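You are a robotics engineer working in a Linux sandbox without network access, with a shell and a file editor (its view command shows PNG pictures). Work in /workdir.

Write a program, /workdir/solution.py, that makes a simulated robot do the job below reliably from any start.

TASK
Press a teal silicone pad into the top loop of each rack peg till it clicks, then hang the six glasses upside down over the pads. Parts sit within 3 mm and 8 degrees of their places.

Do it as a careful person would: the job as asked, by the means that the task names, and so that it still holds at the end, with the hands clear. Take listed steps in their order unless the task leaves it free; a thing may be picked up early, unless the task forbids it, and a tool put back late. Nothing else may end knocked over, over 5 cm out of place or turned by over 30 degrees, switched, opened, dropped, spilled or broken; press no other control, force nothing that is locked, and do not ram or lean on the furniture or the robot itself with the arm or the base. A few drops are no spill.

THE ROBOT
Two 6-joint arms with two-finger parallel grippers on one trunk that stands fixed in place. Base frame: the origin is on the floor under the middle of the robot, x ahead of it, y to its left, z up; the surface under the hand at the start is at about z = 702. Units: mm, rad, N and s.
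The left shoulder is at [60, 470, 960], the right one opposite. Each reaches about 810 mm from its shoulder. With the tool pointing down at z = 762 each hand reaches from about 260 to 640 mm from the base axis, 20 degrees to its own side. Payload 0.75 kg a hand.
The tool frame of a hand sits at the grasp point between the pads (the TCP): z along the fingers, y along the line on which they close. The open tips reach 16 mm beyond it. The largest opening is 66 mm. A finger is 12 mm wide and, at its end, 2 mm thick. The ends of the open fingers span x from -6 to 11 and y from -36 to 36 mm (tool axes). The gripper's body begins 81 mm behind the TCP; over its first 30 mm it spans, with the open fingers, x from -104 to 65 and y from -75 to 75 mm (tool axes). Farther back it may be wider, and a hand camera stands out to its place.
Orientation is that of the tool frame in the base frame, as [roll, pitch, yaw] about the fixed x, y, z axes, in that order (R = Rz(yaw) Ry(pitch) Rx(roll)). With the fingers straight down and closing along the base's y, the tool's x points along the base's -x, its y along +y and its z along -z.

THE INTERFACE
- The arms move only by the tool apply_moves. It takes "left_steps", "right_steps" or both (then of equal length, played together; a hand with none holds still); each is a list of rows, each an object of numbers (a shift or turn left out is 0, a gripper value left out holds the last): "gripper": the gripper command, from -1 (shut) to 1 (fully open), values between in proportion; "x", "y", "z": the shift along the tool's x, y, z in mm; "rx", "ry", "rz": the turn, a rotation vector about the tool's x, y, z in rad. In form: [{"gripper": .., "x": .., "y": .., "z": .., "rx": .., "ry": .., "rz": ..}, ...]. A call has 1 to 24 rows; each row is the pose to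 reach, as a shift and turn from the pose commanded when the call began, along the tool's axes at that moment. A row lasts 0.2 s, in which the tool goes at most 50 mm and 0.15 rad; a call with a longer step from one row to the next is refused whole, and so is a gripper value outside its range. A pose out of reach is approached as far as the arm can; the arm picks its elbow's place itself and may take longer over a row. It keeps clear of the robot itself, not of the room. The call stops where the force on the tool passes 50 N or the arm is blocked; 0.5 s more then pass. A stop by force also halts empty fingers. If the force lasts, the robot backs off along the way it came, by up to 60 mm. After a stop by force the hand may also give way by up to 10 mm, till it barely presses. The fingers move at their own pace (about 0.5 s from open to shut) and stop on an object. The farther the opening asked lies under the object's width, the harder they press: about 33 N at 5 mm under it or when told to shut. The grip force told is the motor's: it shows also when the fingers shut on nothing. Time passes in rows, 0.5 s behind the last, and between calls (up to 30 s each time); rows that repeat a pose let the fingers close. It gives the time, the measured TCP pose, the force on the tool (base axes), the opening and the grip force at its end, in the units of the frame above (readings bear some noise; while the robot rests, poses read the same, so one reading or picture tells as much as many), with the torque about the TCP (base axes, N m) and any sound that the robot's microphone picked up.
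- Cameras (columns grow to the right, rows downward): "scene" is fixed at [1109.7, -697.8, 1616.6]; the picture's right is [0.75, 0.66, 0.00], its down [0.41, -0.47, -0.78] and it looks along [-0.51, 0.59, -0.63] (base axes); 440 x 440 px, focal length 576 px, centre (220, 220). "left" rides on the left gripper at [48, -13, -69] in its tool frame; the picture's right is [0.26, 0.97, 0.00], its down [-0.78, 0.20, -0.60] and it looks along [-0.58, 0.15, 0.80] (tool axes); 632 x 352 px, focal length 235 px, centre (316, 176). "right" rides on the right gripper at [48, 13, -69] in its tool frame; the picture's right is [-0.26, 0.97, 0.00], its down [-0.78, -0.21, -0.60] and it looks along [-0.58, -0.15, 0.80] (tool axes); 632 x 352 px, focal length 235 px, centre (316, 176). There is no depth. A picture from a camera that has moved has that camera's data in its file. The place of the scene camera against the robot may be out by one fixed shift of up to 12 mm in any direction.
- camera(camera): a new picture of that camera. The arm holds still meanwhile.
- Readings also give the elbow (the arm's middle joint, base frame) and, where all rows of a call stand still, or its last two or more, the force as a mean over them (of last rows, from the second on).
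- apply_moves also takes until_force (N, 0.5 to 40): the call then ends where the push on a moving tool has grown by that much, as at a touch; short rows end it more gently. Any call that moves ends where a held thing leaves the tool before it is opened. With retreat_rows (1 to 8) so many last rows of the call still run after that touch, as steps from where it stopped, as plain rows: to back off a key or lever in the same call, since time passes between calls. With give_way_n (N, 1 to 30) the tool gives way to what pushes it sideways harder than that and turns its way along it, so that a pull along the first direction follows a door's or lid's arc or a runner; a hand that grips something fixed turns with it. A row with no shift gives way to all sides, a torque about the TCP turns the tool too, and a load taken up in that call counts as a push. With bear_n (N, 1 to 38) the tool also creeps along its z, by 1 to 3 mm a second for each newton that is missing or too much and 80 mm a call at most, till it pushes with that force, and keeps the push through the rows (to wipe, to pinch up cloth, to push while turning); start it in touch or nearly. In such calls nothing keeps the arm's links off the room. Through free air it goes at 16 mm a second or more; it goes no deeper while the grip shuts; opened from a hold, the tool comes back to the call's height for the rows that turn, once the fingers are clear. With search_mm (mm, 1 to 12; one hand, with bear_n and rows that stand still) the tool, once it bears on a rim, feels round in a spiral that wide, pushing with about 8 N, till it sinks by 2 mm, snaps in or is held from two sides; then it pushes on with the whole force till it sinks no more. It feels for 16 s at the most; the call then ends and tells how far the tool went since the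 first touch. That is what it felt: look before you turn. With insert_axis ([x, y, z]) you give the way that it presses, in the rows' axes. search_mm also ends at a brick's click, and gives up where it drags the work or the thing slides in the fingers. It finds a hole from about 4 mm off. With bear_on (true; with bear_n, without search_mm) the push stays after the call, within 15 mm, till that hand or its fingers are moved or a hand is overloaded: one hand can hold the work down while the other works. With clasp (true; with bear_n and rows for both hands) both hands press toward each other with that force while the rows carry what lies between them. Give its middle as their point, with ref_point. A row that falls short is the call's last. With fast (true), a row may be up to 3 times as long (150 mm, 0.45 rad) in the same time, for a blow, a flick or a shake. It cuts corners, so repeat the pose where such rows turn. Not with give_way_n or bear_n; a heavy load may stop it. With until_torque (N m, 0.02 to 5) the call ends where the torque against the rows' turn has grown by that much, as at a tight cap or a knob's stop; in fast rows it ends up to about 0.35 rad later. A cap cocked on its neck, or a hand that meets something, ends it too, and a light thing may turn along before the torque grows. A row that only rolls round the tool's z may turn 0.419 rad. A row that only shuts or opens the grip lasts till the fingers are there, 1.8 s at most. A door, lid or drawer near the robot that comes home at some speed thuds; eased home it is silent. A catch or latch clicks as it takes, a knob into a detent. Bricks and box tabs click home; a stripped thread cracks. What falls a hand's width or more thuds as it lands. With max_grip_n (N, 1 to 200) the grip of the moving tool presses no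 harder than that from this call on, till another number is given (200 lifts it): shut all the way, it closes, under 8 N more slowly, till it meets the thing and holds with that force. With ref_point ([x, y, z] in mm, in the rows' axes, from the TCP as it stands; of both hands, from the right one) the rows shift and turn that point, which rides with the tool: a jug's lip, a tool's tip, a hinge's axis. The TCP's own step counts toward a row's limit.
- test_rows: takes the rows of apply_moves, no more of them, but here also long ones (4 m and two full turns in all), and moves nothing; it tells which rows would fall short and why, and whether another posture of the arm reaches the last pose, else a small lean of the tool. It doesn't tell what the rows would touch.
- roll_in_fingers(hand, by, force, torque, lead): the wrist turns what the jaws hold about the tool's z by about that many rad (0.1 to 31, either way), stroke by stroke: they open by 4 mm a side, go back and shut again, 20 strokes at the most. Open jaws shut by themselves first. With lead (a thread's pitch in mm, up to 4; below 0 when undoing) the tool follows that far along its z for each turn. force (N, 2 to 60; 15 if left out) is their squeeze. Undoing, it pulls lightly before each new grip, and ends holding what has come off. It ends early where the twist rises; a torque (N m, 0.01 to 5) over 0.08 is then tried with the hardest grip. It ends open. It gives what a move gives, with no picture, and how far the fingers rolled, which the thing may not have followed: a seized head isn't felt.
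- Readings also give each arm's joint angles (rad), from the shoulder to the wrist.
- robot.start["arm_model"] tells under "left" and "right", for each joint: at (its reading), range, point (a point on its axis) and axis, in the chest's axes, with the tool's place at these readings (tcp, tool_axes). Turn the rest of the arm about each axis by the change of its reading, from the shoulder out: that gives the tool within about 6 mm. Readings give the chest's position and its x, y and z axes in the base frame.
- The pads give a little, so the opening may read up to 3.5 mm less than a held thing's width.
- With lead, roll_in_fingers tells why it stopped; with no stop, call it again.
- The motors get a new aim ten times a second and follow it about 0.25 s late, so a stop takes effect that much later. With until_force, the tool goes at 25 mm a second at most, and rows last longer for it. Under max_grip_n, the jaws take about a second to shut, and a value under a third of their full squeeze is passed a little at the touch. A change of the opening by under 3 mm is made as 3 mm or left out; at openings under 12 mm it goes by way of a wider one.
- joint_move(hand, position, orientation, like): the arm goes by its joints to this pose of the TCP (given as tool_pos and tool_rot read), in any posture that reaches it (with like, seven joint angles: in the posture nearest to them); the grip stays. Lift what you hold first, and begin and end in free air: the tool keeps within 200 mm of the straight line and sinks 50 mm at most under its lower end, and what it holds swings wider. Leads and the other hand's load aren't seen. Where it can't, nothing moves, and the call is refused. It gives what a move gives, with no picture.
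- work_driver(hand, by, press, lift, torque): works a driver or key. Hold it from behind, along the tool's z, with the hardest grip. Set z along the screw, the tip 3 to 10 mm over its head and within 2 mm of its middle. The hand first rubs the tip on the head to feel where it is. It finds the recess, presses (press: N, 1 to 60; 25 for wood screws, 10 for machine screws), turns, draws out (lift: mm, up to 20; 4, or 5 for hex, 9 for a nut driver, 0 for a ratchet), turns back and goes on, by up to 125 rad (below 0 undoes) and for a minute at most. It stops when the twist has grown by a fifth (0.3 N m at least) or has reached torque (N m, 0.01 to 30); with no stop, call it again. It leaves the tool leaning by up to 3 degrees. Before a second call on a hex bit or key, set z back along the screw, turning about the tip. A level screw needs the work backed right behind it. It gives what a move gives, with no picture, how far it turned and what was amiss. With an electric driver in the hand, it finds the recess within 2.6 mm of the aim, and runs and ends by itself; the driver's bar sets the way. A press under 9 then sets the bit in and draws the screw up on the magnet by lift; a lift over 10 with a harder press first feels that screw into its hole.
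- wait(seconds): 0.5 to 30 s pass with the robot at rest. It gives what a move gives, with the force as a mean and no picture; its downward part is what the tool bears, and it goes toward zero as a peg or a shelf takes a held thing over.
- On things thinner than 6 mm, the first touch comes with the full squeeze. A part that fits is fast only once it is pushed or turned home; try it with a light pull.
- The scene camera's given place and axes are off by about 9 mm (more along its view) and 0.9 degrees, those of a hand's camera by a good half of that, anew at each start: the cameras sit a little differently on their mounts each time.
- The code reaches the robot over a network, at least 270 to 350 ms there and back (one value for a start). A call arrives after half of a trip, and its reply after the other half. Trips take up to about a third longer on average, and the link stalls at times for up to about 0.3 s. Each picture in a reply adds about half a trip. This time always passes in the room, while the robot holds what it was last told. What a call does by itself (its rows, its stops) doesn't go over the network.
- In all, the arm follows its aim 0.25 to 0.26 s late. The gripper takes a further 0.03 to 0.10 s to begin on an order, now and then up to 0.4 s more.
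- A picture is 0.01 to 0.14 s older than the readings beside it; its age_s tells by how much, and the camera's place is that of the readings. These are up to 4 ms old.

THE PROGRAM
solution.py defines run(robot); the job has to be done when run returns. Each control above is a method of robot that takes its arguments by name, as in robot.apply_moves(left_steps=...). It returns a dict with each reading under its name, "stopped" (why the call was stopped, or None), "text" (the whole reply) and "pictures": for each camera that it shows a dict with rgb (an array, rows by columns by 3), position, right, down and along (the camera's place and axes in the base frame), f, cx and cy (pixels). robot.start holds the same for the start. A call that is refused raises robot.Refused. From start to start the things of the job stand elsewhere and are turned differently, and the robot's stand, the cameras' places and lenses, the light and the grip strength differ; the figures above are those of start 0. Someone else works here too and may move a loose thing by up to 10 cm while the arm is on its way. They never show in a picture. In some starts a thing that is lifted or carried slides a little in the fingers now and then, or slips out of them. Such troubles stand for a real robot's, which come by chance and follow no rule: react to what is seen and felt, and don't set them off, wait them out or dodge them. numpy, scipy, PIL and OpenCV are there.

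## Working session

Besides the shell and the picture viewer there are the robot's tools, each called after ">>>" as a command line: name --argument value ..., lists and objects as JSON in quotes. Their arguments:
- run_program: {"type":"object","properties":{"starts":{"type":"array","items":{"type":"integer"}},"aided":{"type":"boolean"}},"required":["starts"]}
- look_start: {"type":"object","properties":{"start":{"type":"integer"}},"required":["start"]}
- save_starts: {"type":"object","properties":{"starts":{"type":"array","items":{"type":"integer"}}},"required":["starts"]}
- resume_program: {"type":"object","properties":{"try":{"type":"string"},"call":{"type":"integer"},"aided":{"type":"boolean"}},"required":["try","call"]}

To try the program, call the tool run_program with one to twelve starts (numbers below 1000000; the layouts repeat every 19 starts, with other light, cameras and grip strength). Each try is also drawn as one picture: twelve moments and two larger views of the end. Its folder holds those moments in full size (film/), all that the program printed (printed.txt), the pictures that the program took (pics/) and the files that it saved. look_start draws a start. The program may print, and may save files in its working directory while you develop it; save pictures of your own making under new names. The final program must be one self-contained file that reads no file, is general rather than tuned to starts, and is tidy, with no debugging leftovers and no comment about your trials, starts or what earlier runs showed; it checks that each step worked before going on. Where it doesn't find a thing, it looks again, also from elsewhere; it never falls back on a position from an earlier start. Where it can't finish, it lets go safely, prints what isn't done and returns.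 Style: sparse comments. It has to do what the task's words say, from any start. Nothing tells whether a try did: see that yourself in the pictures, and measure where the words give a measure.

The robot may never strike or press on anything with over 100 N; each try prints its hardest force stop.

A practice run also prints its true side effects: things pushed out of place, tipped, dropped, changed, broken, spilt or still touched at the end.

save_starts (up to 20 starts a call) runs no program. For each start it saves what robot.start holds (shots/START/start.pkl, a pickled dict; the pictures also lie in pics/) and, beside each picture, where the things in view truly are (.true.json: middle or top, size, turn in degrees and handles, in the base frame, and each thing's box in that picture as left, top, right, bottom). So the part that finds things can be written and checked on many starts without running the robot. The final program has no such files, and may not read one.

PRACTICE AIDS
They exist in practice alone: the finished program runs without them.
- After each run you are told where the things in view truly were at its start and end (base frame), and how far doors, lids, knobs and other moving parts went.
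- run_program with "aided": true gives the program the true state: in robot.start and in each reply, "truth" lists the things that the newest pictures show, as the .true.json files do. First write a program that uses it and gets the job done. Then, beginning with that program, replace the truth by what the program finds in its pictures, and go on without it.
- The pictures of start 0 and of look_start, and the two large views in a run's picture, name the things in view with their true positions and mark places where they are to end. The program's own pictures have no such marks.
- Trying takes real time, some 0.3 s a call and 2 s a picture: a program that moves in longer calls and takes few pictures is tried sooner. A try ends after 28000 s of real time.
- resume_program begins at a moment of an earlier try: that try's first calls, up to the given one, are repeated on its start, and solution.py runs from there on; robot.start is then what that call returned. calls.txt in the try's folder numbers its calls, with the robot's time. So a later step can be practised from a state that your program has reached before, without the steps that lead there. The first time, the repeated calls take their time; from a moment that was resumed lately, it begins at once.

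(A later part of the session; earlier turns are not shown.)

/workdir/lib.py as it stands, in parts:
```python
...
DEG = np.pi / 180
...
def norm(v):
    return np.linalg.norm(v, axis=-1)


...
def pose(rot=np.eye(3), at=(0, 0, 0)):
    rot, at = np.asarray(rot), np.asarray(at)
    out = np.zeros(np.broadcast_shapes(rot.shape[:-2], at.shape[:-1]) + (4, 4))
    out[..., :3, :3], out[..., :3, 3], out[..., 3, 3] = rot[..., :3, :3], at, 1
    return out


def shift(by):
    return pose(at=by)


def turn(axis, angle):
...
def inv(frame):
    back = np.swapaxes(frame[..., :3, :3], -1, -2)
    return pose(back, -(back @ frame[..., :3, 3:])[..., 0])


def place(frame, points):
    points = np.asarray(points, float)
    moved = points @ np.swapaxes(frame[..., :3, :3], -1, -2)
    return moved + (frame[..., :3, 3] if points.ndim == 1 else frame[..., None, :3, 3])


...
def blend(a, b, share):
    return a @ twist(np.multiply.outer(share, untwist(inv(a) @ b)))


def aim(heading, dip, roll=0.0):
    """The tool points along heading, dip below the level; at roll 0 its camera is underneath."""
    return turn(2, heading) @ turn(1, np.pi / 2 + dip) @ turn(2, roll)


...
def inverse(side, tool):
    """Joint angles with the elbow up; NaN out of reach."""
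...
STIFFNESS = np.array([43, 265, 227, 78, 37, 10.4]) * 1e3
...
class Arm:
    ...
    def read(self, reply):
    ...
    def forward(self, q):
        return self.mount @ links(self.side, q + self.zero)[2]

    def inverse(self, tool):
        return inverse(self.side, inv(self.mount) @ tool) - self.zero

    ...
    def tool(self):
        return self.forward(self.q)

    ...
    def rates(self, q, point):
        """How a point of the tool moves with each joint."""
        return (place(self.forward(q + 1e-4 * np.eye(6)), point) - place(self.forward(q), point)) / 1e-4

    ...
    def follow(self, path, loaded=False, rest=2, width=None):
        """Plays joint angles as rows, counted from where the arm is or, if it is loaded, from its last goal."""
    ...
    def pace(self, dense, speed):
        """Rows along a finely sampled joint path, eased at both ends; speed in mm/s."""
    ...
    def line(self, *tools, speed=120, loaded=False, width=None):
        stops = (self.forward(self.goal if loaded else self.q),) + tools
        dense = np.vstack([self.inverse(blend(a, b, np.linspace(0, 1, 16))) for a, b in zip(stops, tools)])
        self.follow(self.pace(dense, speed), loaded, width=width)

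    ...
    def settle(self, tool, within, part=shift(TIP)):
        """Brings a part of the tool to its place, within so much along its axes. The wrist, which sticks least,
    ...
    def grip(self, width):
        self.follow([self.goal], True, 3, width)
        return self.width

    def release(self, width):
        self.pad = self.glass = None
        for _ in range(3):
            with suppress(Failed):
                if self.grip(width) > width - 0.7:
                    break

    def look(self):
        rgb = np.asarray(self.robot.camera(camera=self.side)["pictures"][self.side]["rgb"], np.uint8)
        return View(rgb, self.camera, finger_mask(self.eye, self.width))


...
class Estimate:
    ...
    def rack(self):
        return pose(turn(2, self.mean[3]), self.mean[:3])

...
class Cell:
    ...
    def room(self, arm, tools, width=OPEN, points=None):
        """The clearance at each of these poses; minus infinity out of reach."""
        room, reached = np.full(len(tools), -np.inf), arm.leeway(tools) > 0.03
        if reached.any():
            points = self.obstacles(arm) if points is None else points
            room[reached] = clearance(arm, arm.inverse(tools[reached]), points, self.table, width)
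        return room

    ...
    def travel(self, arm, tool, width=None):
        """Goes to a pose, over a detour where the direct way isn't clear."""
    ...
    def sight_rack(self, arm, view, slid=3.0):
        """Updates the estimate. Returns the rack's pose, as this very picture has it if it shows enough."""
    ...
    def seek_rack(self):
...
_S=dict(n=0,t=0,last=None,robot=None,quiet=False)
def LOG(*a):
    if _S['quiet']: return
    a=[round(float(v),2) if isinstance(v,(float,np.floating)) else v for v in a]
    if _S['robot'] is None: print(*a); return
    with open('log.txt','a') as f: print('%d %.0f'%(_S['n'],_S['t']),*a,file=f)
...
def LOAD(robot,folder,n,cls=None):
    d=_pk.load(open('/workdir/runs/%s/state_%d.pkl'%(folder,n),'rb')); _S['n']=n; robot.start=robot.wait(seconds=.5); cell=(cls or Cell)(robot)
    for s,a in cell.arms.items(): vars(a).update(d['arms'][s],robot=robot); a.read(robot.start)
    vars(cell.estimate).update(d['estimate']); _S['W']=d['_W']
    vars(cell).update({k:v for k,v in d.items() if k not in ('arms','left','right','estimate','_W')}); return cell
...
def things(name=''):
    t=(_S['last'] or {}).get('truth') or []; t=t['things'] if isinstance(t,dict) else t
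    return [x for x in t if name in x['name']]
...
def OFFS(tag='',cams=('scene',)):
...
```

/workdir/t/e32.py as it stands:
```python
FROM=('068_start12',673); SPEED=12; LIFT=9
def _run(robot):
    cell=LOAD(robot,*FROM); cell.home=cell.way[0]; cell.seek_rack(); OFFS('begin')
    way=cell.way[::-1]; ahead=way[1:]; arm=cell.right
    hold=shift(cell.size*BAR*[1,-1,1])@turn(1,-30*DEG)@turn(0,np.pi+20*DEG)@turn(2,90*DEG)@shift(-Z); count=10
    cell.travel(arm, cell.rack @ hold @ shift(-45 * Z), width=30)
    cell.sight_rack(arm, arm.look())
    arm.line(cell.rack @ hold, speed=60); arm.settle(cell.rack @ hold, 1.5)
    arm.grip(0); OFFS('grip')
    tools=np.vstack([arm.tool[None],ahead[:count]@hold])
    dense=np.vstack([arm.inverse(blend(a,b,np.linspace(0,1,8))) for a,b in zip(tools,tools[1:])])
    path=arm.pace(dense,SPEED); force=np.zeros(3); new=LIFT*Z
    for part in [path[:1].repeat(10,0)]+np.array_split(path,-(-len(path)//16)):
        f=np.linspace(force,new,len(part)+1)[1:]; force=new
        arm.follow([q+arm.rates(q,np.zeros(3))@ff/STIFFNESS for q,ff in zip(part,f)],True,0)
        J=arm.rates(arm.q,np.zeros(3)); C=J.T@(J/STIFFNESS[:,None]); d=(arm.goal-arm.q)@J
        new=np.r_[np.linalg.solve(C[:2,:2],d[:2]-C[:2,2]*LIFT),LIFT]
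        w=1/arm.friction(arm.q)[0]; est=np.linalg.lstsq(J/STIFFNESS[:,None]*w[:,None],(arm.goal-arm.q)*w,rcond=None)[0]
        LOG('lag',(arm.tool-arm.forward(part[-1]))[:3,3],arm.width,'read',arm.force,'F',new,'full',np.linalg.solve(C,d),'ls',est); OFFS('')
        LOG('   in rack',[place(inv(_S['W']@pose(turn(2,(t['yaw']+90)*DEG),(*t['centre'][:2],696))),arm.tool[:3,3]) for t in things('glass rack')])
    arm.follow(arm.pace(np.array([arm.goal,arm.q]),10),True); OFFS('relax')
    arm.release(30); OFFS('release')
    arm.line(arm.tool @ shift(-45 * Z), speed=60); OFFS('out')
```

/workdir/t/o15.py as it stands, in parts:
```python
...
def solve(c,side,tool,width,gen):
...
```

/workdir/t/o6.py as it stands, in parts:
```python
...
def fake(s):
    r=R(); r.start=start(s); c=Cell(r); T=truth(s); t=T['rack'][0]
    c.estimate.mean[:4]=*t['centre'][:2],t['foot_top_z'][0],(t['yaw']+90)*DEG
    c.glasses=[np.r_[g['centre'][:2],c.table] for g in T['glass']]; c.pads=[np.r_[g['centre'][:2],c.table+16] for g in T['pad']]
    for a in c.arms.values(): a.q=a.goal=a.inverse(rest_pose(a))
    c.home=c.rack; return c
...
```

```bash
cd /workdir && ./L 068_start16 | grep -E "hang |hung|TRUEOFF|nudged" | cut -c1-150 | tail -52; cat > t/e33.py <<'EOF'
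FROM=('068_start12',673); SPEED=12; LIFT=0
def _run(robot):
    cell=LOAD(robot,*FROM); cell.home=cell.way[0]; cell.seek_rack(); OFFS('begin')
    way=cell.way[::-1]; ahead=way[1:]; arm=cell.right
    hold=shift([0,-126.3,80])@aim(92*DEG,36*DEG,np.pi)@shift(-3*Z); count=9
    cell.travel(arm, cell.rack @ hold @ shift(-35 * Z), width=24)
    cell.sight_rack(arm, arm.look())
    arm.line(cell.rack @ hold, speed=30); arm.settle(cell.rack @ hold, 1.5)
    arm.grip(0); OFFS('grip')
    tools=np.vstack([arm.tool[None],ahead[:count]@hold])
    dense=np.vstack([arm.inverse(blend(a,b,np.linspace(0,1,8))) for a,b in zip(tools,tools[1:])])
    path=arm.pace(dense,SPEED); force=np.zeros(3); new=LIFT*Z
    for part in np.array_split(path,-(-len(path)//16)):
        f=np.linspace(force,new,len(part)+1)[1:]; force=new
        arm.follow([q+arm.rates(q,np.zeros(3))@ff/STIFFNESS for q,ff in zip(part,f)],True,0)
        J=arm.rates(arm.q,np.zeros(3)); C=J.T@(J/STIFFNESS[:,None]); d=(arm.goal-arm.q)@J
        new=np.r_[np.linalg.solve(C[:2,:2],d[:2]-C[:2,2]*LIFT),LIFT]
        LOG('lag',(arm.tool-arm.forward(part[-1]))[:3,3],arm.width,'read',arm.force,'F',new); OFFS('')
        LOG('   in rack',[place(inv(_S['W']@pose(turn(2,(t['yaw']+90)*DEG),(*t['centre'][:2],696))),arm.tool[:3,3]) for t in things('glass rack')])
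        if arm.width<3: break
    arm.follow(arm.pace(np.array([arm.goal,arm.q]),10),True)
    arm.release(24); OFFS('release')
EOF
python build.py t/e33.py
```

```text
385 799 hang 1 0.0 14.91 0.68
402 839 hung [-0.27 1.36 0.55] [0.01 -0.81] 0.52 off [-0.4 0.37]
402 839 TRUEOFF 1 [0.56 0.83] err [-0.96 -0.45] tilt 180 rack [(379.0, -189.0, -124.0)]
403 842 nudged [0.33 2.57]
428 899 hang 4 0.0 14.53 0.83
452 947 hung [-1.2 -0.32 1.03] [0.01 -0.24] 0.56 off [0.4 -1.12]
452 947 TRUEOFF 4 [0.27 -1.39] err [0.13 0.27] tilt 180 rack [(379.0, -189.0, -124.0)]
453 951 nudged [0.23 0.33]
481 1014 hang 0 23.75 5.02 0.48
501 1059 hung [-0.23 -1.86 -0.37] [-0.1 0.65] 0.55 off [0.52 1.22]
501 1059 TRUEOFF 0 [0.31 1.38] err [0.21 -0.15] tilt 180 rack [(379.0, -189.0, -124.0)]
502 1063 nudged [1. 0.7]
526 1119 hang 2 -25.0 3.75 0.85
544 1160 hung [-0.68 1.14 0.02] [0.36 0.09] 0.54 off [-1.36 -0.49]
544 1160 TRUEOFF 2 [-0.99 0.15] err [-0.37 -0.64] tilt 180 rack [(379.0, -189.0, -124.0)]
545 1164 nudged [-2.17 0.59]
568 1215 hang 3 -23.75 5.02 0.65
584 1253 hung [-1.46 -0.25 0.83] [0.29 -0.35] 0.53 off [0.7 -0.88]
584 1253 TRUEOFF 3 [0.81 -1.16] err [-0.11 0.28] tilt 180 rack [(379.0, -188.0, -124.0)]
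585 1256 nudged [0.88 0.5 ]
630 1356 hang 5 23.75 3.71 0.88
647 1396 hung [-0.67 0.47 0.76] [0.2 0.07] 0.54 off [-1.03 0.09]
647 1396 TRUEOFF 5 [-1.38 0.3 ] err [0.35 -0.21] tilt 180 rack [(379.0, -188.0, -124.0)]
648 1400 nudged [-2.37 1.55]
648 1400 hang 1 17.5 1.43 0.72
652 1411 hung [-1.45 -1.17 1.63] [-0.41 0.16] 0.57 off [0.63 0.63]
652 1411 TRUEOFF 1 [0.78 0.63] err [-0.14 0.01] tilt 180 rack [(379.0, -188.0, -124.0)]
653 1415 hang 4 -17.5 1.43 0.67
658 1428 hung [-1.93 0.6 2.19] [0.18 -0.26] 0.55 off [1.27 -0.83]
658 1428 TRUEOFF 4 [0.96 -0.28] err [0.3 -0.56] tilt 180 rack [(379.0, -188.0, -124.0)]
659 1432 hang 0 23.75 5.02 0.48
664 1445 hung [-0.97 -1.52 2.18] [0.46 0.38] 0.55 off [0.14 1.26]
664 1445 TRUEOFF 0 [0.3 1.38] err [-0.16 -0.13] tilt 180 rack [(379.0, -188.0, -124.0)]
665 1448 hang 2 -25.0 3.75 0.85
668 1454 hung [-3.55 0.5 1.31] [-0.32 0.26] 0.57 off [-0.52 -0.07]
668 1454 TRUEOFF 2 [-1.14 -0.84] err [0.62 0.77] tilt 180 rack [(379.0, -188.0, -124.0)]
669 1458 hang 3 -23.75 5.02 0.65
673 1469 hung [1.27 0.65 -4.5 ] [-1.07 -2.31] 0.51 off [-3.66 -0.96]
673 1469 TRUEOFF 3 [0.81 -1.15] err [-4.47 0.2 ] tilt 180 rack [(379.0, -188.0, -124.0)]
694 1503 hung [-6.89 -6.28 2.05] [-0.47 -0.52] 0.58 off [8.26 -4.45]
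694 1503 TRUEOFF 3 [10.5 -3.84] err [-2.24 -0.61] tilt 179 rack [(378.0, -188.0, -124.0)]
707 1525 hung [0.65 0.91 5.1 ] [0.31 -0. ] 0.53 off [-0.88 0.17]
707 1525 TRUEOFF 3 [-0.99 0.17] err [0.11 0. ] tilt 180 rack [(378.0, -189.0, -124.0)]
708 1528 hang 5 23.75 3.71 0.88
711 1534 hung [-2.04 -0.34 2.36] [0.04 -0.13] 0.52 off [-1.01 -0.14]
711 1534 TRUEOFF 5 [-0.84 -0.54] err [-0.17 0.4 ] tilt 180 rack [(378.0, -189.0, -124.0)]
```

>>> resume_program --try "068_start12" --call 673 --aided true

```text
start 12: the program crashed; ended at 1520 s after 5 calls; force stops 0; side effects: drip tray was pushed out of place; picture: runs/075_start12/film.png
truly, at the start (base frame, mm): embossed glass middle [375.0, 415.0, 748.0], turned -102.0 degrees; embossed glass middle [510.0, 428.0, 748.0], turned -69.0 degrees; embossed glass middle [401.0, 299.0, 748.0], turned 99.0 degrees; embossed glass middle [557.0, 191.0, 748.0], turned 30.0 degrees; embossed glass middle [520.0, 316.0, 748.0], turned -84.0 degrees; embossed glass middle [758.0, 328.0, 748.0], turned -66.0 degrees; silicone pad middle [624.0, -192.0, 704.0], turned -137.0 degrees; silicone pad middle [509.0, -183.0, 704.0], turned 108.0 degrees; silicone pad middle [404.0, -7.0, 704.0], turned 83.0 degrees; silicone pad middle [584.0, -353.0, 704.0], turned 80.0 degrees; silicone pad middle [450.0, -90.0, 704.0], turned -59.0 degrees; silicone pad middle [476.0, -311.0, 704.0], turned -98.0 degrees; glass rack middle [593.0, 11.0, 811.0], turned -78.0 degrees; drip tray middle [593.0, 11.0, 704.0], turned -78.0 degrees
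truly, at the end (base frame, mm): embossed glass middle [435.0, -266.0, 831.0], turned -165.0 degrees; embossed glass middle [482.0, -184.0, 831.0], turned -170.0 degrees; embossed glass middle [323.0, -202.0, 831.0], turned -169.0 degrees; embossed glass middle [371.0, -119.0, 831.0], turned 17.0 degrees; embossed glass middle [389.0, -348.0, 831.0], turned -127.0 degrees; embossed glass middle [278.0, -284.0, 831.0], turned 81.0 degrees; glass rack middle [384.0, -227.0, 811.0], turned -120.0 degrees; drip tray middle [384.0, -227.0, 704.0], turned -120.0 degrees
Traceback (most recent call last):
  File "solution.py", line 1972, in run
    def run(robot): _run(Spy(robot))
                    ~~~~^^^^^^^^^^^^
  File "solution.py", line 2021, in _run
    cell.travel(arm, cell.rack @ hold @ shift(-35 * Z), width=24)
    ~~~~~~~~~~~^^^^^^^^^^^^^^^^^^^^^^^^^^^^^^^^^^^^^^^^^^^^^^^^^^
  File "solution.py", line 1020, in travel
    raise Failed(f"the {arm.side} arm finds no clear way")
<run_path>.Failed: the right arm finds no clear way
```

```bash
cd /workdir && ./L 075_start12
```

```text
/workdir/runs/075_start12
677 1519 by pads [0. 0. 0.54 -1.52 2.22 0. ] [0.79]
677 1519 true glass rack [384.0, -227.0, 811.0] est-true [1.5 2.27 -4.49] tilt 0 yaw -120.0
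678 1519 OFFS begin [384.0, -227.0, 811.0] -120.0 0 mean [-0.83 -0.15] [[0, -1], [-1, 0], [0, -1], [-1, 1], [-2, 0], [-1, 0]] 180
  File "solution.py", line 1020, in travel
    raise Failed(f"the {arm.side} arm finds no clear way")
<run_path>.Failed: the right arm finds no clear way
```

```bash
cd /workdir && cat > t/st.py <<'EOF'
import sys; sys.path.insert(0,'/workdir'); sys.path.insert(0,'/workdir/t')
from o14 import *
def state(folder,n):
    d=pickle.load(open('/workdir/runs/%s/state_%d.pkl'%(folder,n),'rb')); c=fake(0)
    for s,a in c.arms.items(): vars(a).update(d['arms'][s])
    vars(c.estimate).update(d['estimate']); vars(c).update({k:v for k,v in d.items() if k not in ('arms','left','right','estimate','_W')})
    if c.way is not None: c.home=c.way[0]
    return c
EOF
cat > /tmp/x.py <<'EOF'
import sys; sys.path.insert(0,'/workdir/t')
from st import *
c=state('068_start12',673); arm=c.right
for h,dip,yaw in ((80,36,2),(80,36,10),(90,34,8),(100,34,8)):
  hold=shift([0,-126.3,h])@aim((90+yaw)*DEG,dip*DEG,np.pi)@shift(-3*Z)
  T=np.array([c.rack@hold@shift(-b*Z) for b in (0,25,35)]+[shift(u*Z)@c.rack@hold@shift(-35*Z) for u in (30,60,100,150,200)])
  print(c.room(arm,T,24),arm.inverse(T)[[0,-1]])
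EOF
python /tmp/x.py
```

```text
[ 7.08 11.03  9.44 12.02 13.4  15.42 44.81 60.59] [[-0.04  0.49  2.7   1.98  0.93 -0.11]
 [-0.18 -0.53  2.57  1.    1.05  1.29]]
[ 4.25 11.03 10.82 12.01 13.37 14.73 44.12 66.9 ] [[-0.08  0.49  2.63  1.75  0.9  -0.03]
 [-0.21 -0.43  2.49  0.97  1.16  1.17]]
[ 6.08 11.22 15.41 16.78 17.38 21.17 49.13 63.37] [[-0.09  0.47  2.66  1.78  0.93 -0.03]
 [-0.23 -0.46  2.51  1.01  1.17  1.19]]
[ 7.66 11.43 14.28 14.48 14.69 26.77 56.08 63.37] [[-0.09  0.42  2.67  1.75  0.92  0.02]
 [-0.23 -0.48  2.48  0.99  1.19  1.23]]
```

```bash
cd /workdir && python - <<'EOF'
s=open('t/e33.py').read()
s=s.replace("shift([0,-126.3,80])@aim(92*DEG,36*DEG,np.pi)","shift([0,-126.3,85])@aim(95*DEG,34*DEG,np.pi)").replace("cell.travel(arm, cell.rack @ hold @ shift(-35 * Z), width=24)","cell.travel(arm, shift(170*Z)@cell.rack @ hold @ shift(-35 * Z), width=24); arm.line(cell.rack @ hold @ shift(-35 * Z),speed=60)")
open('t/e33.py','w').write(s)
EOF
python build.py t/e33.py
```

```text
(no output)
```

>>> resume_program --try "068_start12" --call 673 --aided true

```text
start 12: the program ran to its end; ended at 1549 s after 18 calls; force stops 0; side effects: drip tray was pushed out of place; glass is still touched; glass is still touched; picture: runs/076_start12/film.png
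truly, at the start (base frame, mm): embossed glass middle [375.0, 415.0, 748.0], turned -102.0 degrees; embossed glass middle [510.0, 428.0, 748.0], turned -69.0 degrees; embossed glass middle [401.0, 299.0, 748.0], turned 99.0 degrees; embossed glass middle [557.0, 191.0, 748.0], turned 30.0 degrees; embossed glass middle [520.0, 316.0, 748.0], turned -84.0 degrees; embossed glass middle [758.0, 328.0, 748.0], turned -66.0 degrees; silicone pad middle [624.0, -192.0, 704.0], turned -137.0 degrees; silicone pad middle [509.0, -183.0, 704.0], turned 108.0 degrees; silicone pad middle [404.0, -7.0, 704.0], turned 83.0 degrees; silicone pad middle [584.0, -353.0, 704.0], turned 80.0 degrees; silicone pad middle [450.0, -90.0, 704.0], turned -59.0 degrees; silicone pad middle [476.0, -311.0, 704.0], turned -98.0 degrees; glass rack middle [593.0, 11.0, 811.0], turned -78.0 degrees; drip tray middle [593.0, 11.0, 704.0], turned -78.0 degrees
truly, at the end (base frame, mm): embossed glass middle [435.0, -266.0, 831.0], turned -165.0 degrees; embossed glass middle [482.0, -184.0, 831.0], turned -170.0 degrees; embossed glass middle [323.0, -202.0, 831.0], turned -169.0 degrees; embossed glass middle [371.0, -119.0, 831.0], turned 17.0 degrees; embossed glass middle [395.0, -348.0, 831.0], turned -123.0 degrees; embossed glass middle [275.0, -279.0, 831.0], turned 75.0 degrees; glass rack middle [384.0, -227.0, 811.0], turned -120.0 degrees; drip tray middle [384.0, -227.0, 704.0], turned -120.0 degrees; folded paper middle [634.0, -287.0, 702.0], its own corners [[624.0, -224.0, 709.0], [638.0, -350.0, 696.0], [645.0, -349.0, 696.0], [629.0, -224.0, 709.0]], 100% lying open; crisp box middle [602.0, -538.0, 717.0], turned -99.0 degrees; folded paper middle [689.0, -329.0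, 699.0], its own corners [[698.0, -268.0, 696.0], [675.0, -390.0, 704.0], [682.0, -391.0, 704.0], [703.0, -269.0, 696.0]], 100% lying open; folded paper middle [703.0, -308.0, 704.0], its own corners [[642.0, -307.0, 701.0], [733.0, -328.0, 701.0], [735.0, -291.0, 699.0], [642.0, -301.0, 700.0]], 100% lying open; folded paper middle [709.0, -361.0, 707.0], its own corners [[646.0, -376.0, 707.0], [774.0, -352.0, 709.0], [773.0, -345.0, 708.0], [645.0, -370.0, 706.0]], 100% lying open; folded paper middle [727.0, -337.0, 699.0], its own corners [[730.0, -267.0, 696.0], [707.0, -375.0, 696.0], [741.0, -378.0, 696.0], [735.0, -267.0, 696.0]], 100% lying open; folded paper middle [726.0, -405.0, 704.0], its own corners [[674.0, -423.0, 703.0], [752.0, -409.0, 696.0], [745.0, -385.0, 705.0], [672.0, -418.0, 705.0]], 100% lying open; folded paper middle [741.0, -219.0, 710.0], its own corners [[704.0, -291.0, 696.0], [772.0, -207.0, 697.0], [729.0, -187.0, 715.0], [700.0, -288.0, 698.0]], 100% lying open
```

```bash
cd /workdir && ./L 076_start12
```

```text
/workdir/runs/076_start12
677 1519 by pads [0. 0. 0.54 -1.52 2.22 0. ] [0.79]
677 1519 true glass rack [384.0, -227.0, 811.0] est-true [1.5 2.27 -4.49] tilt 0 yaw -120.0
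678 1519 OFFS begin [384.0, -227.0, 811.0] -120.0 0 mean [-0.83 -0.15] [[0, -1], [-1, 0], [0, -1], [-1, 1], [-2, 0], [-1, 0]] 180
686 1538 OFFS grip [384.0, -227.0, 811.0] -120.0 0 mean [-0.75 -0.29] [[0, -1], [-1, 0], [0, -1], [-1, 1], [-2, 0], [0, -1]] 180
687 1543 lag [-12.66 3.31 -6.3 ] 2.2 read [-13.5 -4.4 -3.1] F [8.43 2.31 0. ]
688 1543 OFFS [384.0, -227.0, 811.0] -120.0 0 mean [-0.75 -0.29] [[0, -1], [-1, 0], [0, -1], [-1, 1], [-2, 0], [0, -1]] 180
688 1543 in rack [([-2.02, -100.42, 80.38])]
691 1548 OFFS release [384.0, -227.0, 811.0] -120.0 0 mean [-0.81 0.82] [[0, -1], [-1, 0], [5, 2], [-1, 1], [-2, 0], [-6, 3]] 179
```

```bash
cd /workdir && python - <<'EOF'
s=open('t/e32.py').read()
s=s.replace("SPEED=12; LIFT=9","SPEED=3; LIFT=9").replace("    for part in [path[:1].repeat(10,0)]+np.array_split(path,-(-len(path)//16)):","    last=arm.tool\n    for part in [path[:1].repeat(10,0)]+np.array_split(path,-(-len(path)//(24 if SPEED<10 else 16))):")
s=s.replace("        LOG('lag'","        if norm((arm.tool-last)[:3,3])<35: continue\n        last=arm.tool; LOG('lag'").replace(",'full',np.linalg.solve(C,d),'ls',est","")
s='\n'.join(l for l in s.split('\n') if 'in rack' not in l).replace("; OFFS('relax')","").replace("; OFFS('release')","").replace("; OFFS('begin')","")
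open('t/e32.py','w').write(s)
EOF
python build.py t/e32.py
```

```text
(no output)
```

>>> resume_program --try "068_start12" --call 673 --aided true

```text
start 12: the program ran to its end; ended at 1631 s after 36 calls; force stops 0; side effects: drip tray was pushed out of place; picture: runs/077_start12/film.png
truly, at the start (base frame, mm): embossed glass middle [375.0, 415.0, 748.0], turned -102.0 degrees; embossed glass middle [510.0, 428.0, 748.0], turned -69.0 degrees; embossed glass middle [401.0, 299.0, 748.0], turned 99.0 degrees; embossed glass middle [557.0, 191.0, 748.0], turned 30.0 degrees; embossed glass middle [520.0, 316.0, 748.0], turned -84.0 degrees; embossed glass middle [758.0, 328.0, 748.0], turned -66.0 degrees; silicone pad middle [624.0, -192.0, 704.0], turned -137.0 degrees; silicone pad middle [509.0, -183.0, 704.0], turned 108.0 degrees; silicone pad middle [404.0, -7.0, 704.0], turned 83.0 degrees; silicone pad middle [584.0, -353.0, 704.0], turned 80.0 degrees; silicone pad middle [450.0, -90.0, 704.0], turned -59.0 degrees; silicone pad middle [476.0, -311.0, 704.0], turned -98.0 degrees; glass rack middle [593.0, 11.0, 811.0], turned -78.0 degrees; drip tray middle [593.0, 11.0, 704.0], turned -78.0 degrees
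truly, at the end (base frame, mm): embossed glass middle [552.0, -107.0, 831.0], turned -167.0 degrees; embossed glass middle [597.0, -16.0, 831.0], turned -166.0 degrees; embossed glass middle [441.0, -49.0, 831.0], turned -164.0 degrees; embossed glass middle [480.0, 38.0, 831.0], turned 22.0 degrees; embossed glass middle [506.0, -193.0, 831.0], turned -133.0 degrees; embossed glass middle [396.0, -135.0, 831.0], turned 79.0 degrees; glass rack middle [504.0, -68.0, 811.0], turned -114.0 degrees; drip tray middle [503.0, -69.0, 704.0], turned -114.0 degrees; folded paper middle [741.0, -219.0, 710.0], its own corners [[704.0, -291.0, 696.0], [772.0, -207.0, 697.0], [729.0, -187.0, 715.0], [700.0, -288.0, 698.0]], 100% lying open; folded paper middle [634.0, -287.0, 702.0], its own corners [[624.0, -224.0, 709.0], [638.0, -350.0, 696.0], [645.0, -349.0, 696.0], [629.0, -224.0, 709.0]], 100% lying open; folded paper middle [703.0, -308.0, 704.0], its own corners [[642.0, -307.0, 701.0], [733.0, -328.0, 701.0], [735.0, -291.0, 699.0], [642.0, -301.0, 700.0]], 100% lying open; folded paper middle [689.0, -329.0, 699.0], its own corners [[698.0, -268.0, 696.0], [675.0, -390.0, 704.0], [682.0, -391.0, 704.0], [703.0, -269.0, 696.0]], 100% lying open; tea box flap middle [886.0, -237.0, 979.0], turned to 134.4 degrees (shut 0.0, open 160.0)
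truly, parts that move: tea box flap turns from 0 (shut) to 160 (open) degrees: 134.4 at the start, 134.4 to 134.4 on the way, 134.4 at the end
```

```bash
cd /workdir && ./L 077_start12; sed -i 's/SPEED=3; LIFT=9/SPEED=12; LIFT=4.5/' t/e32.py; python build.py t/e32.py
```

```text
/workdir/runs/077_start12
677 1519 by pads [0. 0. 0.54 -1.52 2.22 0. ] [0.79]
677 1519 true glass rack [384.0, -227.0, 811.0] est-true [1.5 2.27 -4.49] tilt 0 yaw -120.0
684 1532 OFFS grip [384.0, -227.0, 811.0] -120.0 0 mean [-0.83 -0.15] [[0, -1], [-1, 0], [0, -1], [-1, 1], [-2, 0], [-1, 0]] 180
688 1552 lag [1.88 -3.5 -4.02] 6.2 read [-8.5 -10.3 -8.9] F [5.27 4.26 9. ]
689 1552 OFFS [409.0, -203.0, 811.0] -127.0 0 mean [-0.32 -1.13] [[0, -1], [0, -1], [0, -2], [-1, 0], [-1, -1], [0, -2]] 180
692 1569 lag [0.73 -0.49 -3.78] 6.4 read [-12.2 -15.7 -9.3] F [4.17 4.08 9. ]
693 1569 OFFS [434.0, -168.0, 811.0] -124.0 0 mean [-1.26 -2.11] [[-1, -1], [-1, -1], [-2, -5], [-3, -1], [-1, -2], [0, -3]] 180
696 1586 lag [-0.64 0.66 -3.46] 6.6 read [-14.6 -18.3 -7.3] F [4.71 4.41 9. ]
697 1586 OFFS [457.0, -135.0, 811.0] -121.0 0 mean [-2.13 -2.09] [[-1, 0], [-1, -2], [-5, -7], [-3, 0], [-1, -1], [-2, -2]] 180
700 1603 lag [-0.14 0.38 -3.02] 6.8 read [-16.6 -21. -9. ] F [3.49 3.36 9. ]
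701 1603 OFFS [481.0, -101.0, 811.0] -118.0 0 mean [-3.49 -3.58] [[-1, 0], [-2, -5], [-8, -11], [-3, -1], [-2, -1], [-4, -4]] 180
704 1620 lag [0.27 -1.63 -3.14] 7.0 read [-15.8 -18.7 -6.2] F [2.93 2.95 9. ]
705 1620 OFFS [503.0, -69.0, 811.0] -114.0 0 mean [-4.45 -3.78] [[-1, -2], [-4, -7], [-11, -11], [-2, 0], [-2, 0], [-8, -3]] 179
709 1630 OFFS out [504.0, -68.0, 811.0] -114.0 0 mean [-4.6 -3.85] [[-1, -1], [-4, -7], [-11, -11], [-2, 0], [-2, 0], [-7, -4]] 179
```

>>> resume_program --try "068_start12" --call 673 --aided true

```text
start 12: the program ran to its end; ended at 1569 s after 25 calls; force stops 0; side effects: drip tray was pushed out of place; picture: runs/078_start12/film.png
truly, at the start (base frame, mm): embossed glass middle [375.0, 415.0, 748.0], turned -102.0 degrees; embossed glass middle [510.0, 428.0, 748.0], turned -69.0 degrees; embossed glass middle [401.0, 299.0, 748.0], turned 99.0 degrees; embossed glass middle [557.0, 191.0, 748.0], turned 30.0 degrees; embossed glass middle [520.0, 316.0, 748.0], turned -84.0 degrees; embossed glass middle [758.0, 328.0, 748.0], turned -66.0 degrees; silicone pad middle [624.0, -192.0, 704.0], turned -137.0 degrees; silicone pad middle [509.0, -183.0, 704.0], turned 108.0 degrees; silicone pad middle [404.0, -7.0, 704.0], turned 83.0 degrees; silicone pad middle [584.0, -353.0, 704.0], turned 80.0 degrees; silicone pad middle [450.0, -90.0, 704.0], turned -59.0 degrees; silicone pad middle [476.0, -311.0, 704.0], turned -98.0 degrees; glass rack middle [593.0, 11.0, 811.0], turned -78.0 degrees; drip tray middle [593.0, 11.0, 704.0], turned -78.0 degrees
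truly, at the end (base frame, mm): embossed glass middle [548.0, -116.0, 831.0], turned -172.0 degrees; embossed glass middle [594.0, -23.0, 831.0], turned -169.0 degrees; embossed glass middle [440.0, -53.0, 831.0], turned -163.0 degrees; embossed glass middle [478.0, 34.0, 831.0], turned 24.0 degrees; embossed glass middle [509.0, -197.0, 831.0], turned -130.0 degrees; embossed glass middle [392.0, -141.0, 831.0], turned 76.0 degrees; glass rack middle [504.0, -71.0, 811.0], turned -113.0 degrees; drip tray middle [503.0, -72.0, 704.0], turned -113.0 degrees; folded paper middle [741.0, -219.0, 710.0], its own corners [[704.0, -291.0, 696.0], [772.0, -207.0, 697.0], [729.0, -187.0, 715.0], [700.0, -288.0, 698.0]], 100% lying open; folded paper middle [634.0, -287.0, 702.0], its own corners [[624.0, -224.0, 709.0], [638.0, -350.0, 696.0], [645.0, -349.0, 696.0], [629.0, -224.0, 709.0]], 100% lying open; folded paper middle [703.0, -308.0, 704.0], its own corners [[642.0, -307.0, 701.0], [733.0, -328.0, 701.0], [735.0, -291.0, 699.0], [642.0, -301.0, 700.0]], 100% lying open; folded paper middle [689.0, -329.0, 699.0], its own corners [[698.0, -268.0, 696.0], [675.0, -390.0, 704.0], [682.0, -391.0, 704.0], [703.0, -269.0, 696.0]], 100% lying open; tea box flap middle [886.0, -237.0, 979.0], turned to 134.4 degrees (shut 0.0, open 160.0)
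truly, parts that move: tea box flap turns from 0 (shut) to 160 (open) degrees: 134.4 at the start, 134.4 to 134.4 on the way, 134.4 at the end
```

```bash
cd /workdir && ./L 078_start12
```

```text
/workdir/runs/078_start12
677 1519 by pads [0. 0. 0.54 -1.52 2.22 0. ] [0.79]
677 1519 true glass rack [384.0, -227.0, 811.0] est-true [1.5 2.27 -4.49] tilt 0 yaw -120.0
683 1530 OFFS grip [384.0, -227.0, 811.0] -120.0 0 mean [-0.83 -0.15] [[0, -1], [-1, 0], [0, -1], [-1, 1], [-2, 0], [-1, 0]] 180
686 1541 lag [2.53 -4. -7.05] 5.8 read [-15.9 -15.1 -9. ] F [5.38 3.96 4.5 ]
687 1541 OFFS [421.0, -184.0, 811.0] -126.0 0 mean [-2.72 -3.29] [[-1, -3], [-3, -6], [-6, -8], [-2, 0], [-2, -1], [-4, -2]] 180
688 1546 lag [3.99 -5.08 -7. ] 5.8 read [-14.6 -17.6 -8.7] F [4.98 4.52 4.5 ]
689 1546 OFFS [445.0, -158.0, 811.0] -123.0 0 mean [-4.61 -4.81] [[0, -4], [-4, -8], [-10, -12], [-2, -1], [-3, 0], [-8, -4]] 179
690 1550 lag [3.97 -3.33 -7.11] 5.8 read [-16.3 -19.2 -7. ] F [4.03 4.35 4.5 ]
691 1550 OFFS [466.0, -129.0, 811.0] -120.0 0 mean [-3.92 -4.56] [[-1, -3], [-4, -9], [-8, -10], [-3, 0], [-1, 0], [-7, -5]] 177
692 1555 lag [2.94 -2.06 -6.81] 5.9 read [-17.8 -23.4 -5.9] F [3.25 4.05 4.5 ]
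693 1555 OFFS [486.0, -99.0, 811.0] -116.0 0 mean [-4.49 -5.63] [[0, -4], [-5, -13], [-8, -10], [-1, 1], [-2, 0], [-10, -6]] 176
698 1568 OFFS out [504.0, -71.0, 811.0] -113.0 0 mean [-5.43 -6.95] [[-1, -7], [-6, -15], [-9, -12], [-2, -1], [-3, 0], [-11, -7]] 177
```

```bash
cd /workdir && sed -i 's/SPEED=12; LIFT=4.5/SPEED=12; LIFT=15/' t/e32.py; python build.py t/e32.py
```

```text
(no output)
```

>>> resume_program --try "068_start12" --call 673 --aided true

```text
start 12: the program ran to its end; ended at 1571 s after 25 calls; force stops 0; side effects: drip tray was pushed out of place; picture: runs/079_start12/film.png
truly, at the start (base frame, mm): embossed glass middle [375.0, 415.0, 748.0], turned -102.0 degrees; embossed glass middle [510.0, 428.0, 748.0], turned -69.0 degrees; embossed glass middle [401.0, 299.0, 748.0], turned 99.0 degrees; embossed glass middle [557.0, 191.0, 748.0], turned 30.0 degrees; embossed glass middle [520.0, 316.0, 748.0], turned -84.0 degrees; embossed glass middle [758.0, 328.0, 748.0], turned -66.0 degrees; silicone pad middle [624.0, -192.0, 704.0], turned -137.0 degrees; silicone pad middle [509.0, -183.0, 704.0], turned 108.0 degrees; silicone pad middle [404.0, -7.0, 704.0], turned 83.0 degrees; silicone pad middle [584.0, -353.0, 704.0], turned 80.0 degrees; silicone pad middle [450.0, -90.0, 704.0], turned -59.0 degrees; silicone pad middle [476.0, -311.0, 704.0], turned -98.0 degrees; glass rack middle [593.0, 11.0, 811.0], turned -78.0 degrees; drip tray middle [593.0, 11.0, 704.0], turned -78.0 degrees
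truly, at the end (base frame, mm): embossed glass middle [563.0, -97.0, 831.0], turned -159.0 degrees; embossed glass middle [600.0, -9.0, 831.0], turned -163.0 degrees; embossed glass middle [445.0, -47.0, 831.0], turned -162.0 degrees; embossed glass middle [481.0, 41.0, 831.0], turned 24.0 degrees; embossed glass middle [524.0, -185.0, 831.0], turned -122.0 degrees; embossed glass middle [409.0, -134.0, 831.0], turned 87.0 degrees; glass rack middle [508.0, -64.0, 811.0], turned -112.0 degrees; drip tray middle [507.0, -65.0, 704.0], turned -113.0 degrees; folded paper middle [741.0, -219.0, 710.0], its own corners [[704.0, -291.0, 696.0], [772.0, -207.0, 697.0], [729.0, -187.0, 715.0], [700.0, -288.0, 698.0]], 100% lying open; folded paper middle [634.0, -287.0, 702.0], its own corners [[624.0, -224.0, 709.0], [638.0, -350.0, 696.0], [645.0, -349.0, 696.0], [629.0, -224.0, 709.0]], 100% lying open; folded paper middle [703.0, -308.0, 704.0], its own corners [[642.0, -307.0, 701.0], [733.0, -328.0, 701.0], [735.0, -291.0, 699.0], [642.0, -301.0, 700.0]], 100% lying open; tea box flap middle [886.0, -237.0, 979.0], turned to 134.4 degrees (shut 0.0, open 160.0); folded paper middle [689.0, -329.0, 699.0], its own corners [[698.0, -268.0, 696.0], [675.0, -390.0, 704.0], [682.0, -391.0, 704.0], [703.0, -269.0, 696.0]], 100% lying open
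truly, parts that move: tea box flap turns from 0 (shut) to 160 (open) degrees: 134.4 at the start, 134.4 to 134.4 on the way, 134.4 at the end
```

```bash
cd /workdir && ./L 079_start12; python - <<'EOF'
import json,glob
t=json.load(open(glob.glob('/workdir/shots/12/pics/*scene.true.json')[0]))
t=t['things'] if isinstance(t,dict) else t
for x in t:
    if x['name'] in('glass rack','drip tray'): print(x)
print([x for x in t if 'emboss' in x['name']][0])
EOF
```

```text
/workdir/runs/079_start12
677 1518 by pads [0. 0. 0.56 -1.52 1.88 0. ] [0.79]
677 1518 true glass rack [384.0, -227.0, 811.0] est-true [1.33 1.98 -4.49] tilt 0 yaw -120.0
683 1530 OFFS grip [384.0, -227.0, 811.0] -120.0 0 mean [-0.73 -0.29] [[-1, -1], [0, -1], [0, -1], [-2, 1], [-2, 0], [0, 0]] 180
686 1541 lag [-0.31 2.45 0.9 ] 6.2 read [-10. -11.7 -11.8] F [-0.59 -0.17 15. ]
687 1541 OFFS [429.0, -176.0, 813.0] -122.0 1 mean [-0.6 -1.22] [[0, -1], [0, -1], [0, -2], [-1, -1], [-2, 0], [0, -2]] 179
689 1550 lag [-0.61 0.82 -1.71] 6.7 read [-14. -17.6 -14.3] F [-0.46 -0.32 15. ]
690 1550 OFFS [470.0, -120.0, 811.0] -118.0 0 mean [-1.33 -1.27] [[0, -1], [-1, -1], [-2, -3], [-2, 0], [-2, -1], [-1, -1]] 180
692 1558 lag [2.37 1.53 -0.94] 6.8 read [-20.2 -23.1 -15.8] F [-3.28 -3.06 15. ]
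693 1558 OFFS [508.0, -65.0, 812.0] -113.0 0 mean [-1.05 -0.84] [[-1, 0], [0, 0], [-2, -3], [-2, 0], [-1, -1], [0, -1]] 180
698 1570 OFFS out [508.0, -64.0, 811.0] -112.0 0 mean [-1.46 -0.96] [[0, -1], [-1, -1], [-3, -4], [-2, 0], [-1, 0], [-1, -1]] 180
{'name': 'glass rack', 'centre': [593.0, 11.0, 811.0], 'size': [262.0, 171.0, 229.0], 'yaw': -78.0, 'tilt': 0, 'foot_top_z': [696.0, 925.0], 'handles': [[593.0, 11.0, 921.0]], 'box': [213, 182, 314, 318]}
{'name': 'drip tray', 'centre': [593.0, 11.0, 704.0], 'size': [249.0, 179.0, 15.0], 'yaw': -78.0, 'tilt': 0, 'foot_top_z': [696.0, 711.0], 'box': [216, 220, 305, 314]}
{'name': 'embossed glass', 'centre': [375.0, 415.0, 748.0], 'size': [83.0, 83.0, 104.0], 'yaw': -102.0, 'tilt': 0, 'foot_top_z': [696.0, 800.0], 'box': [267, 110, 295, 152]}
```

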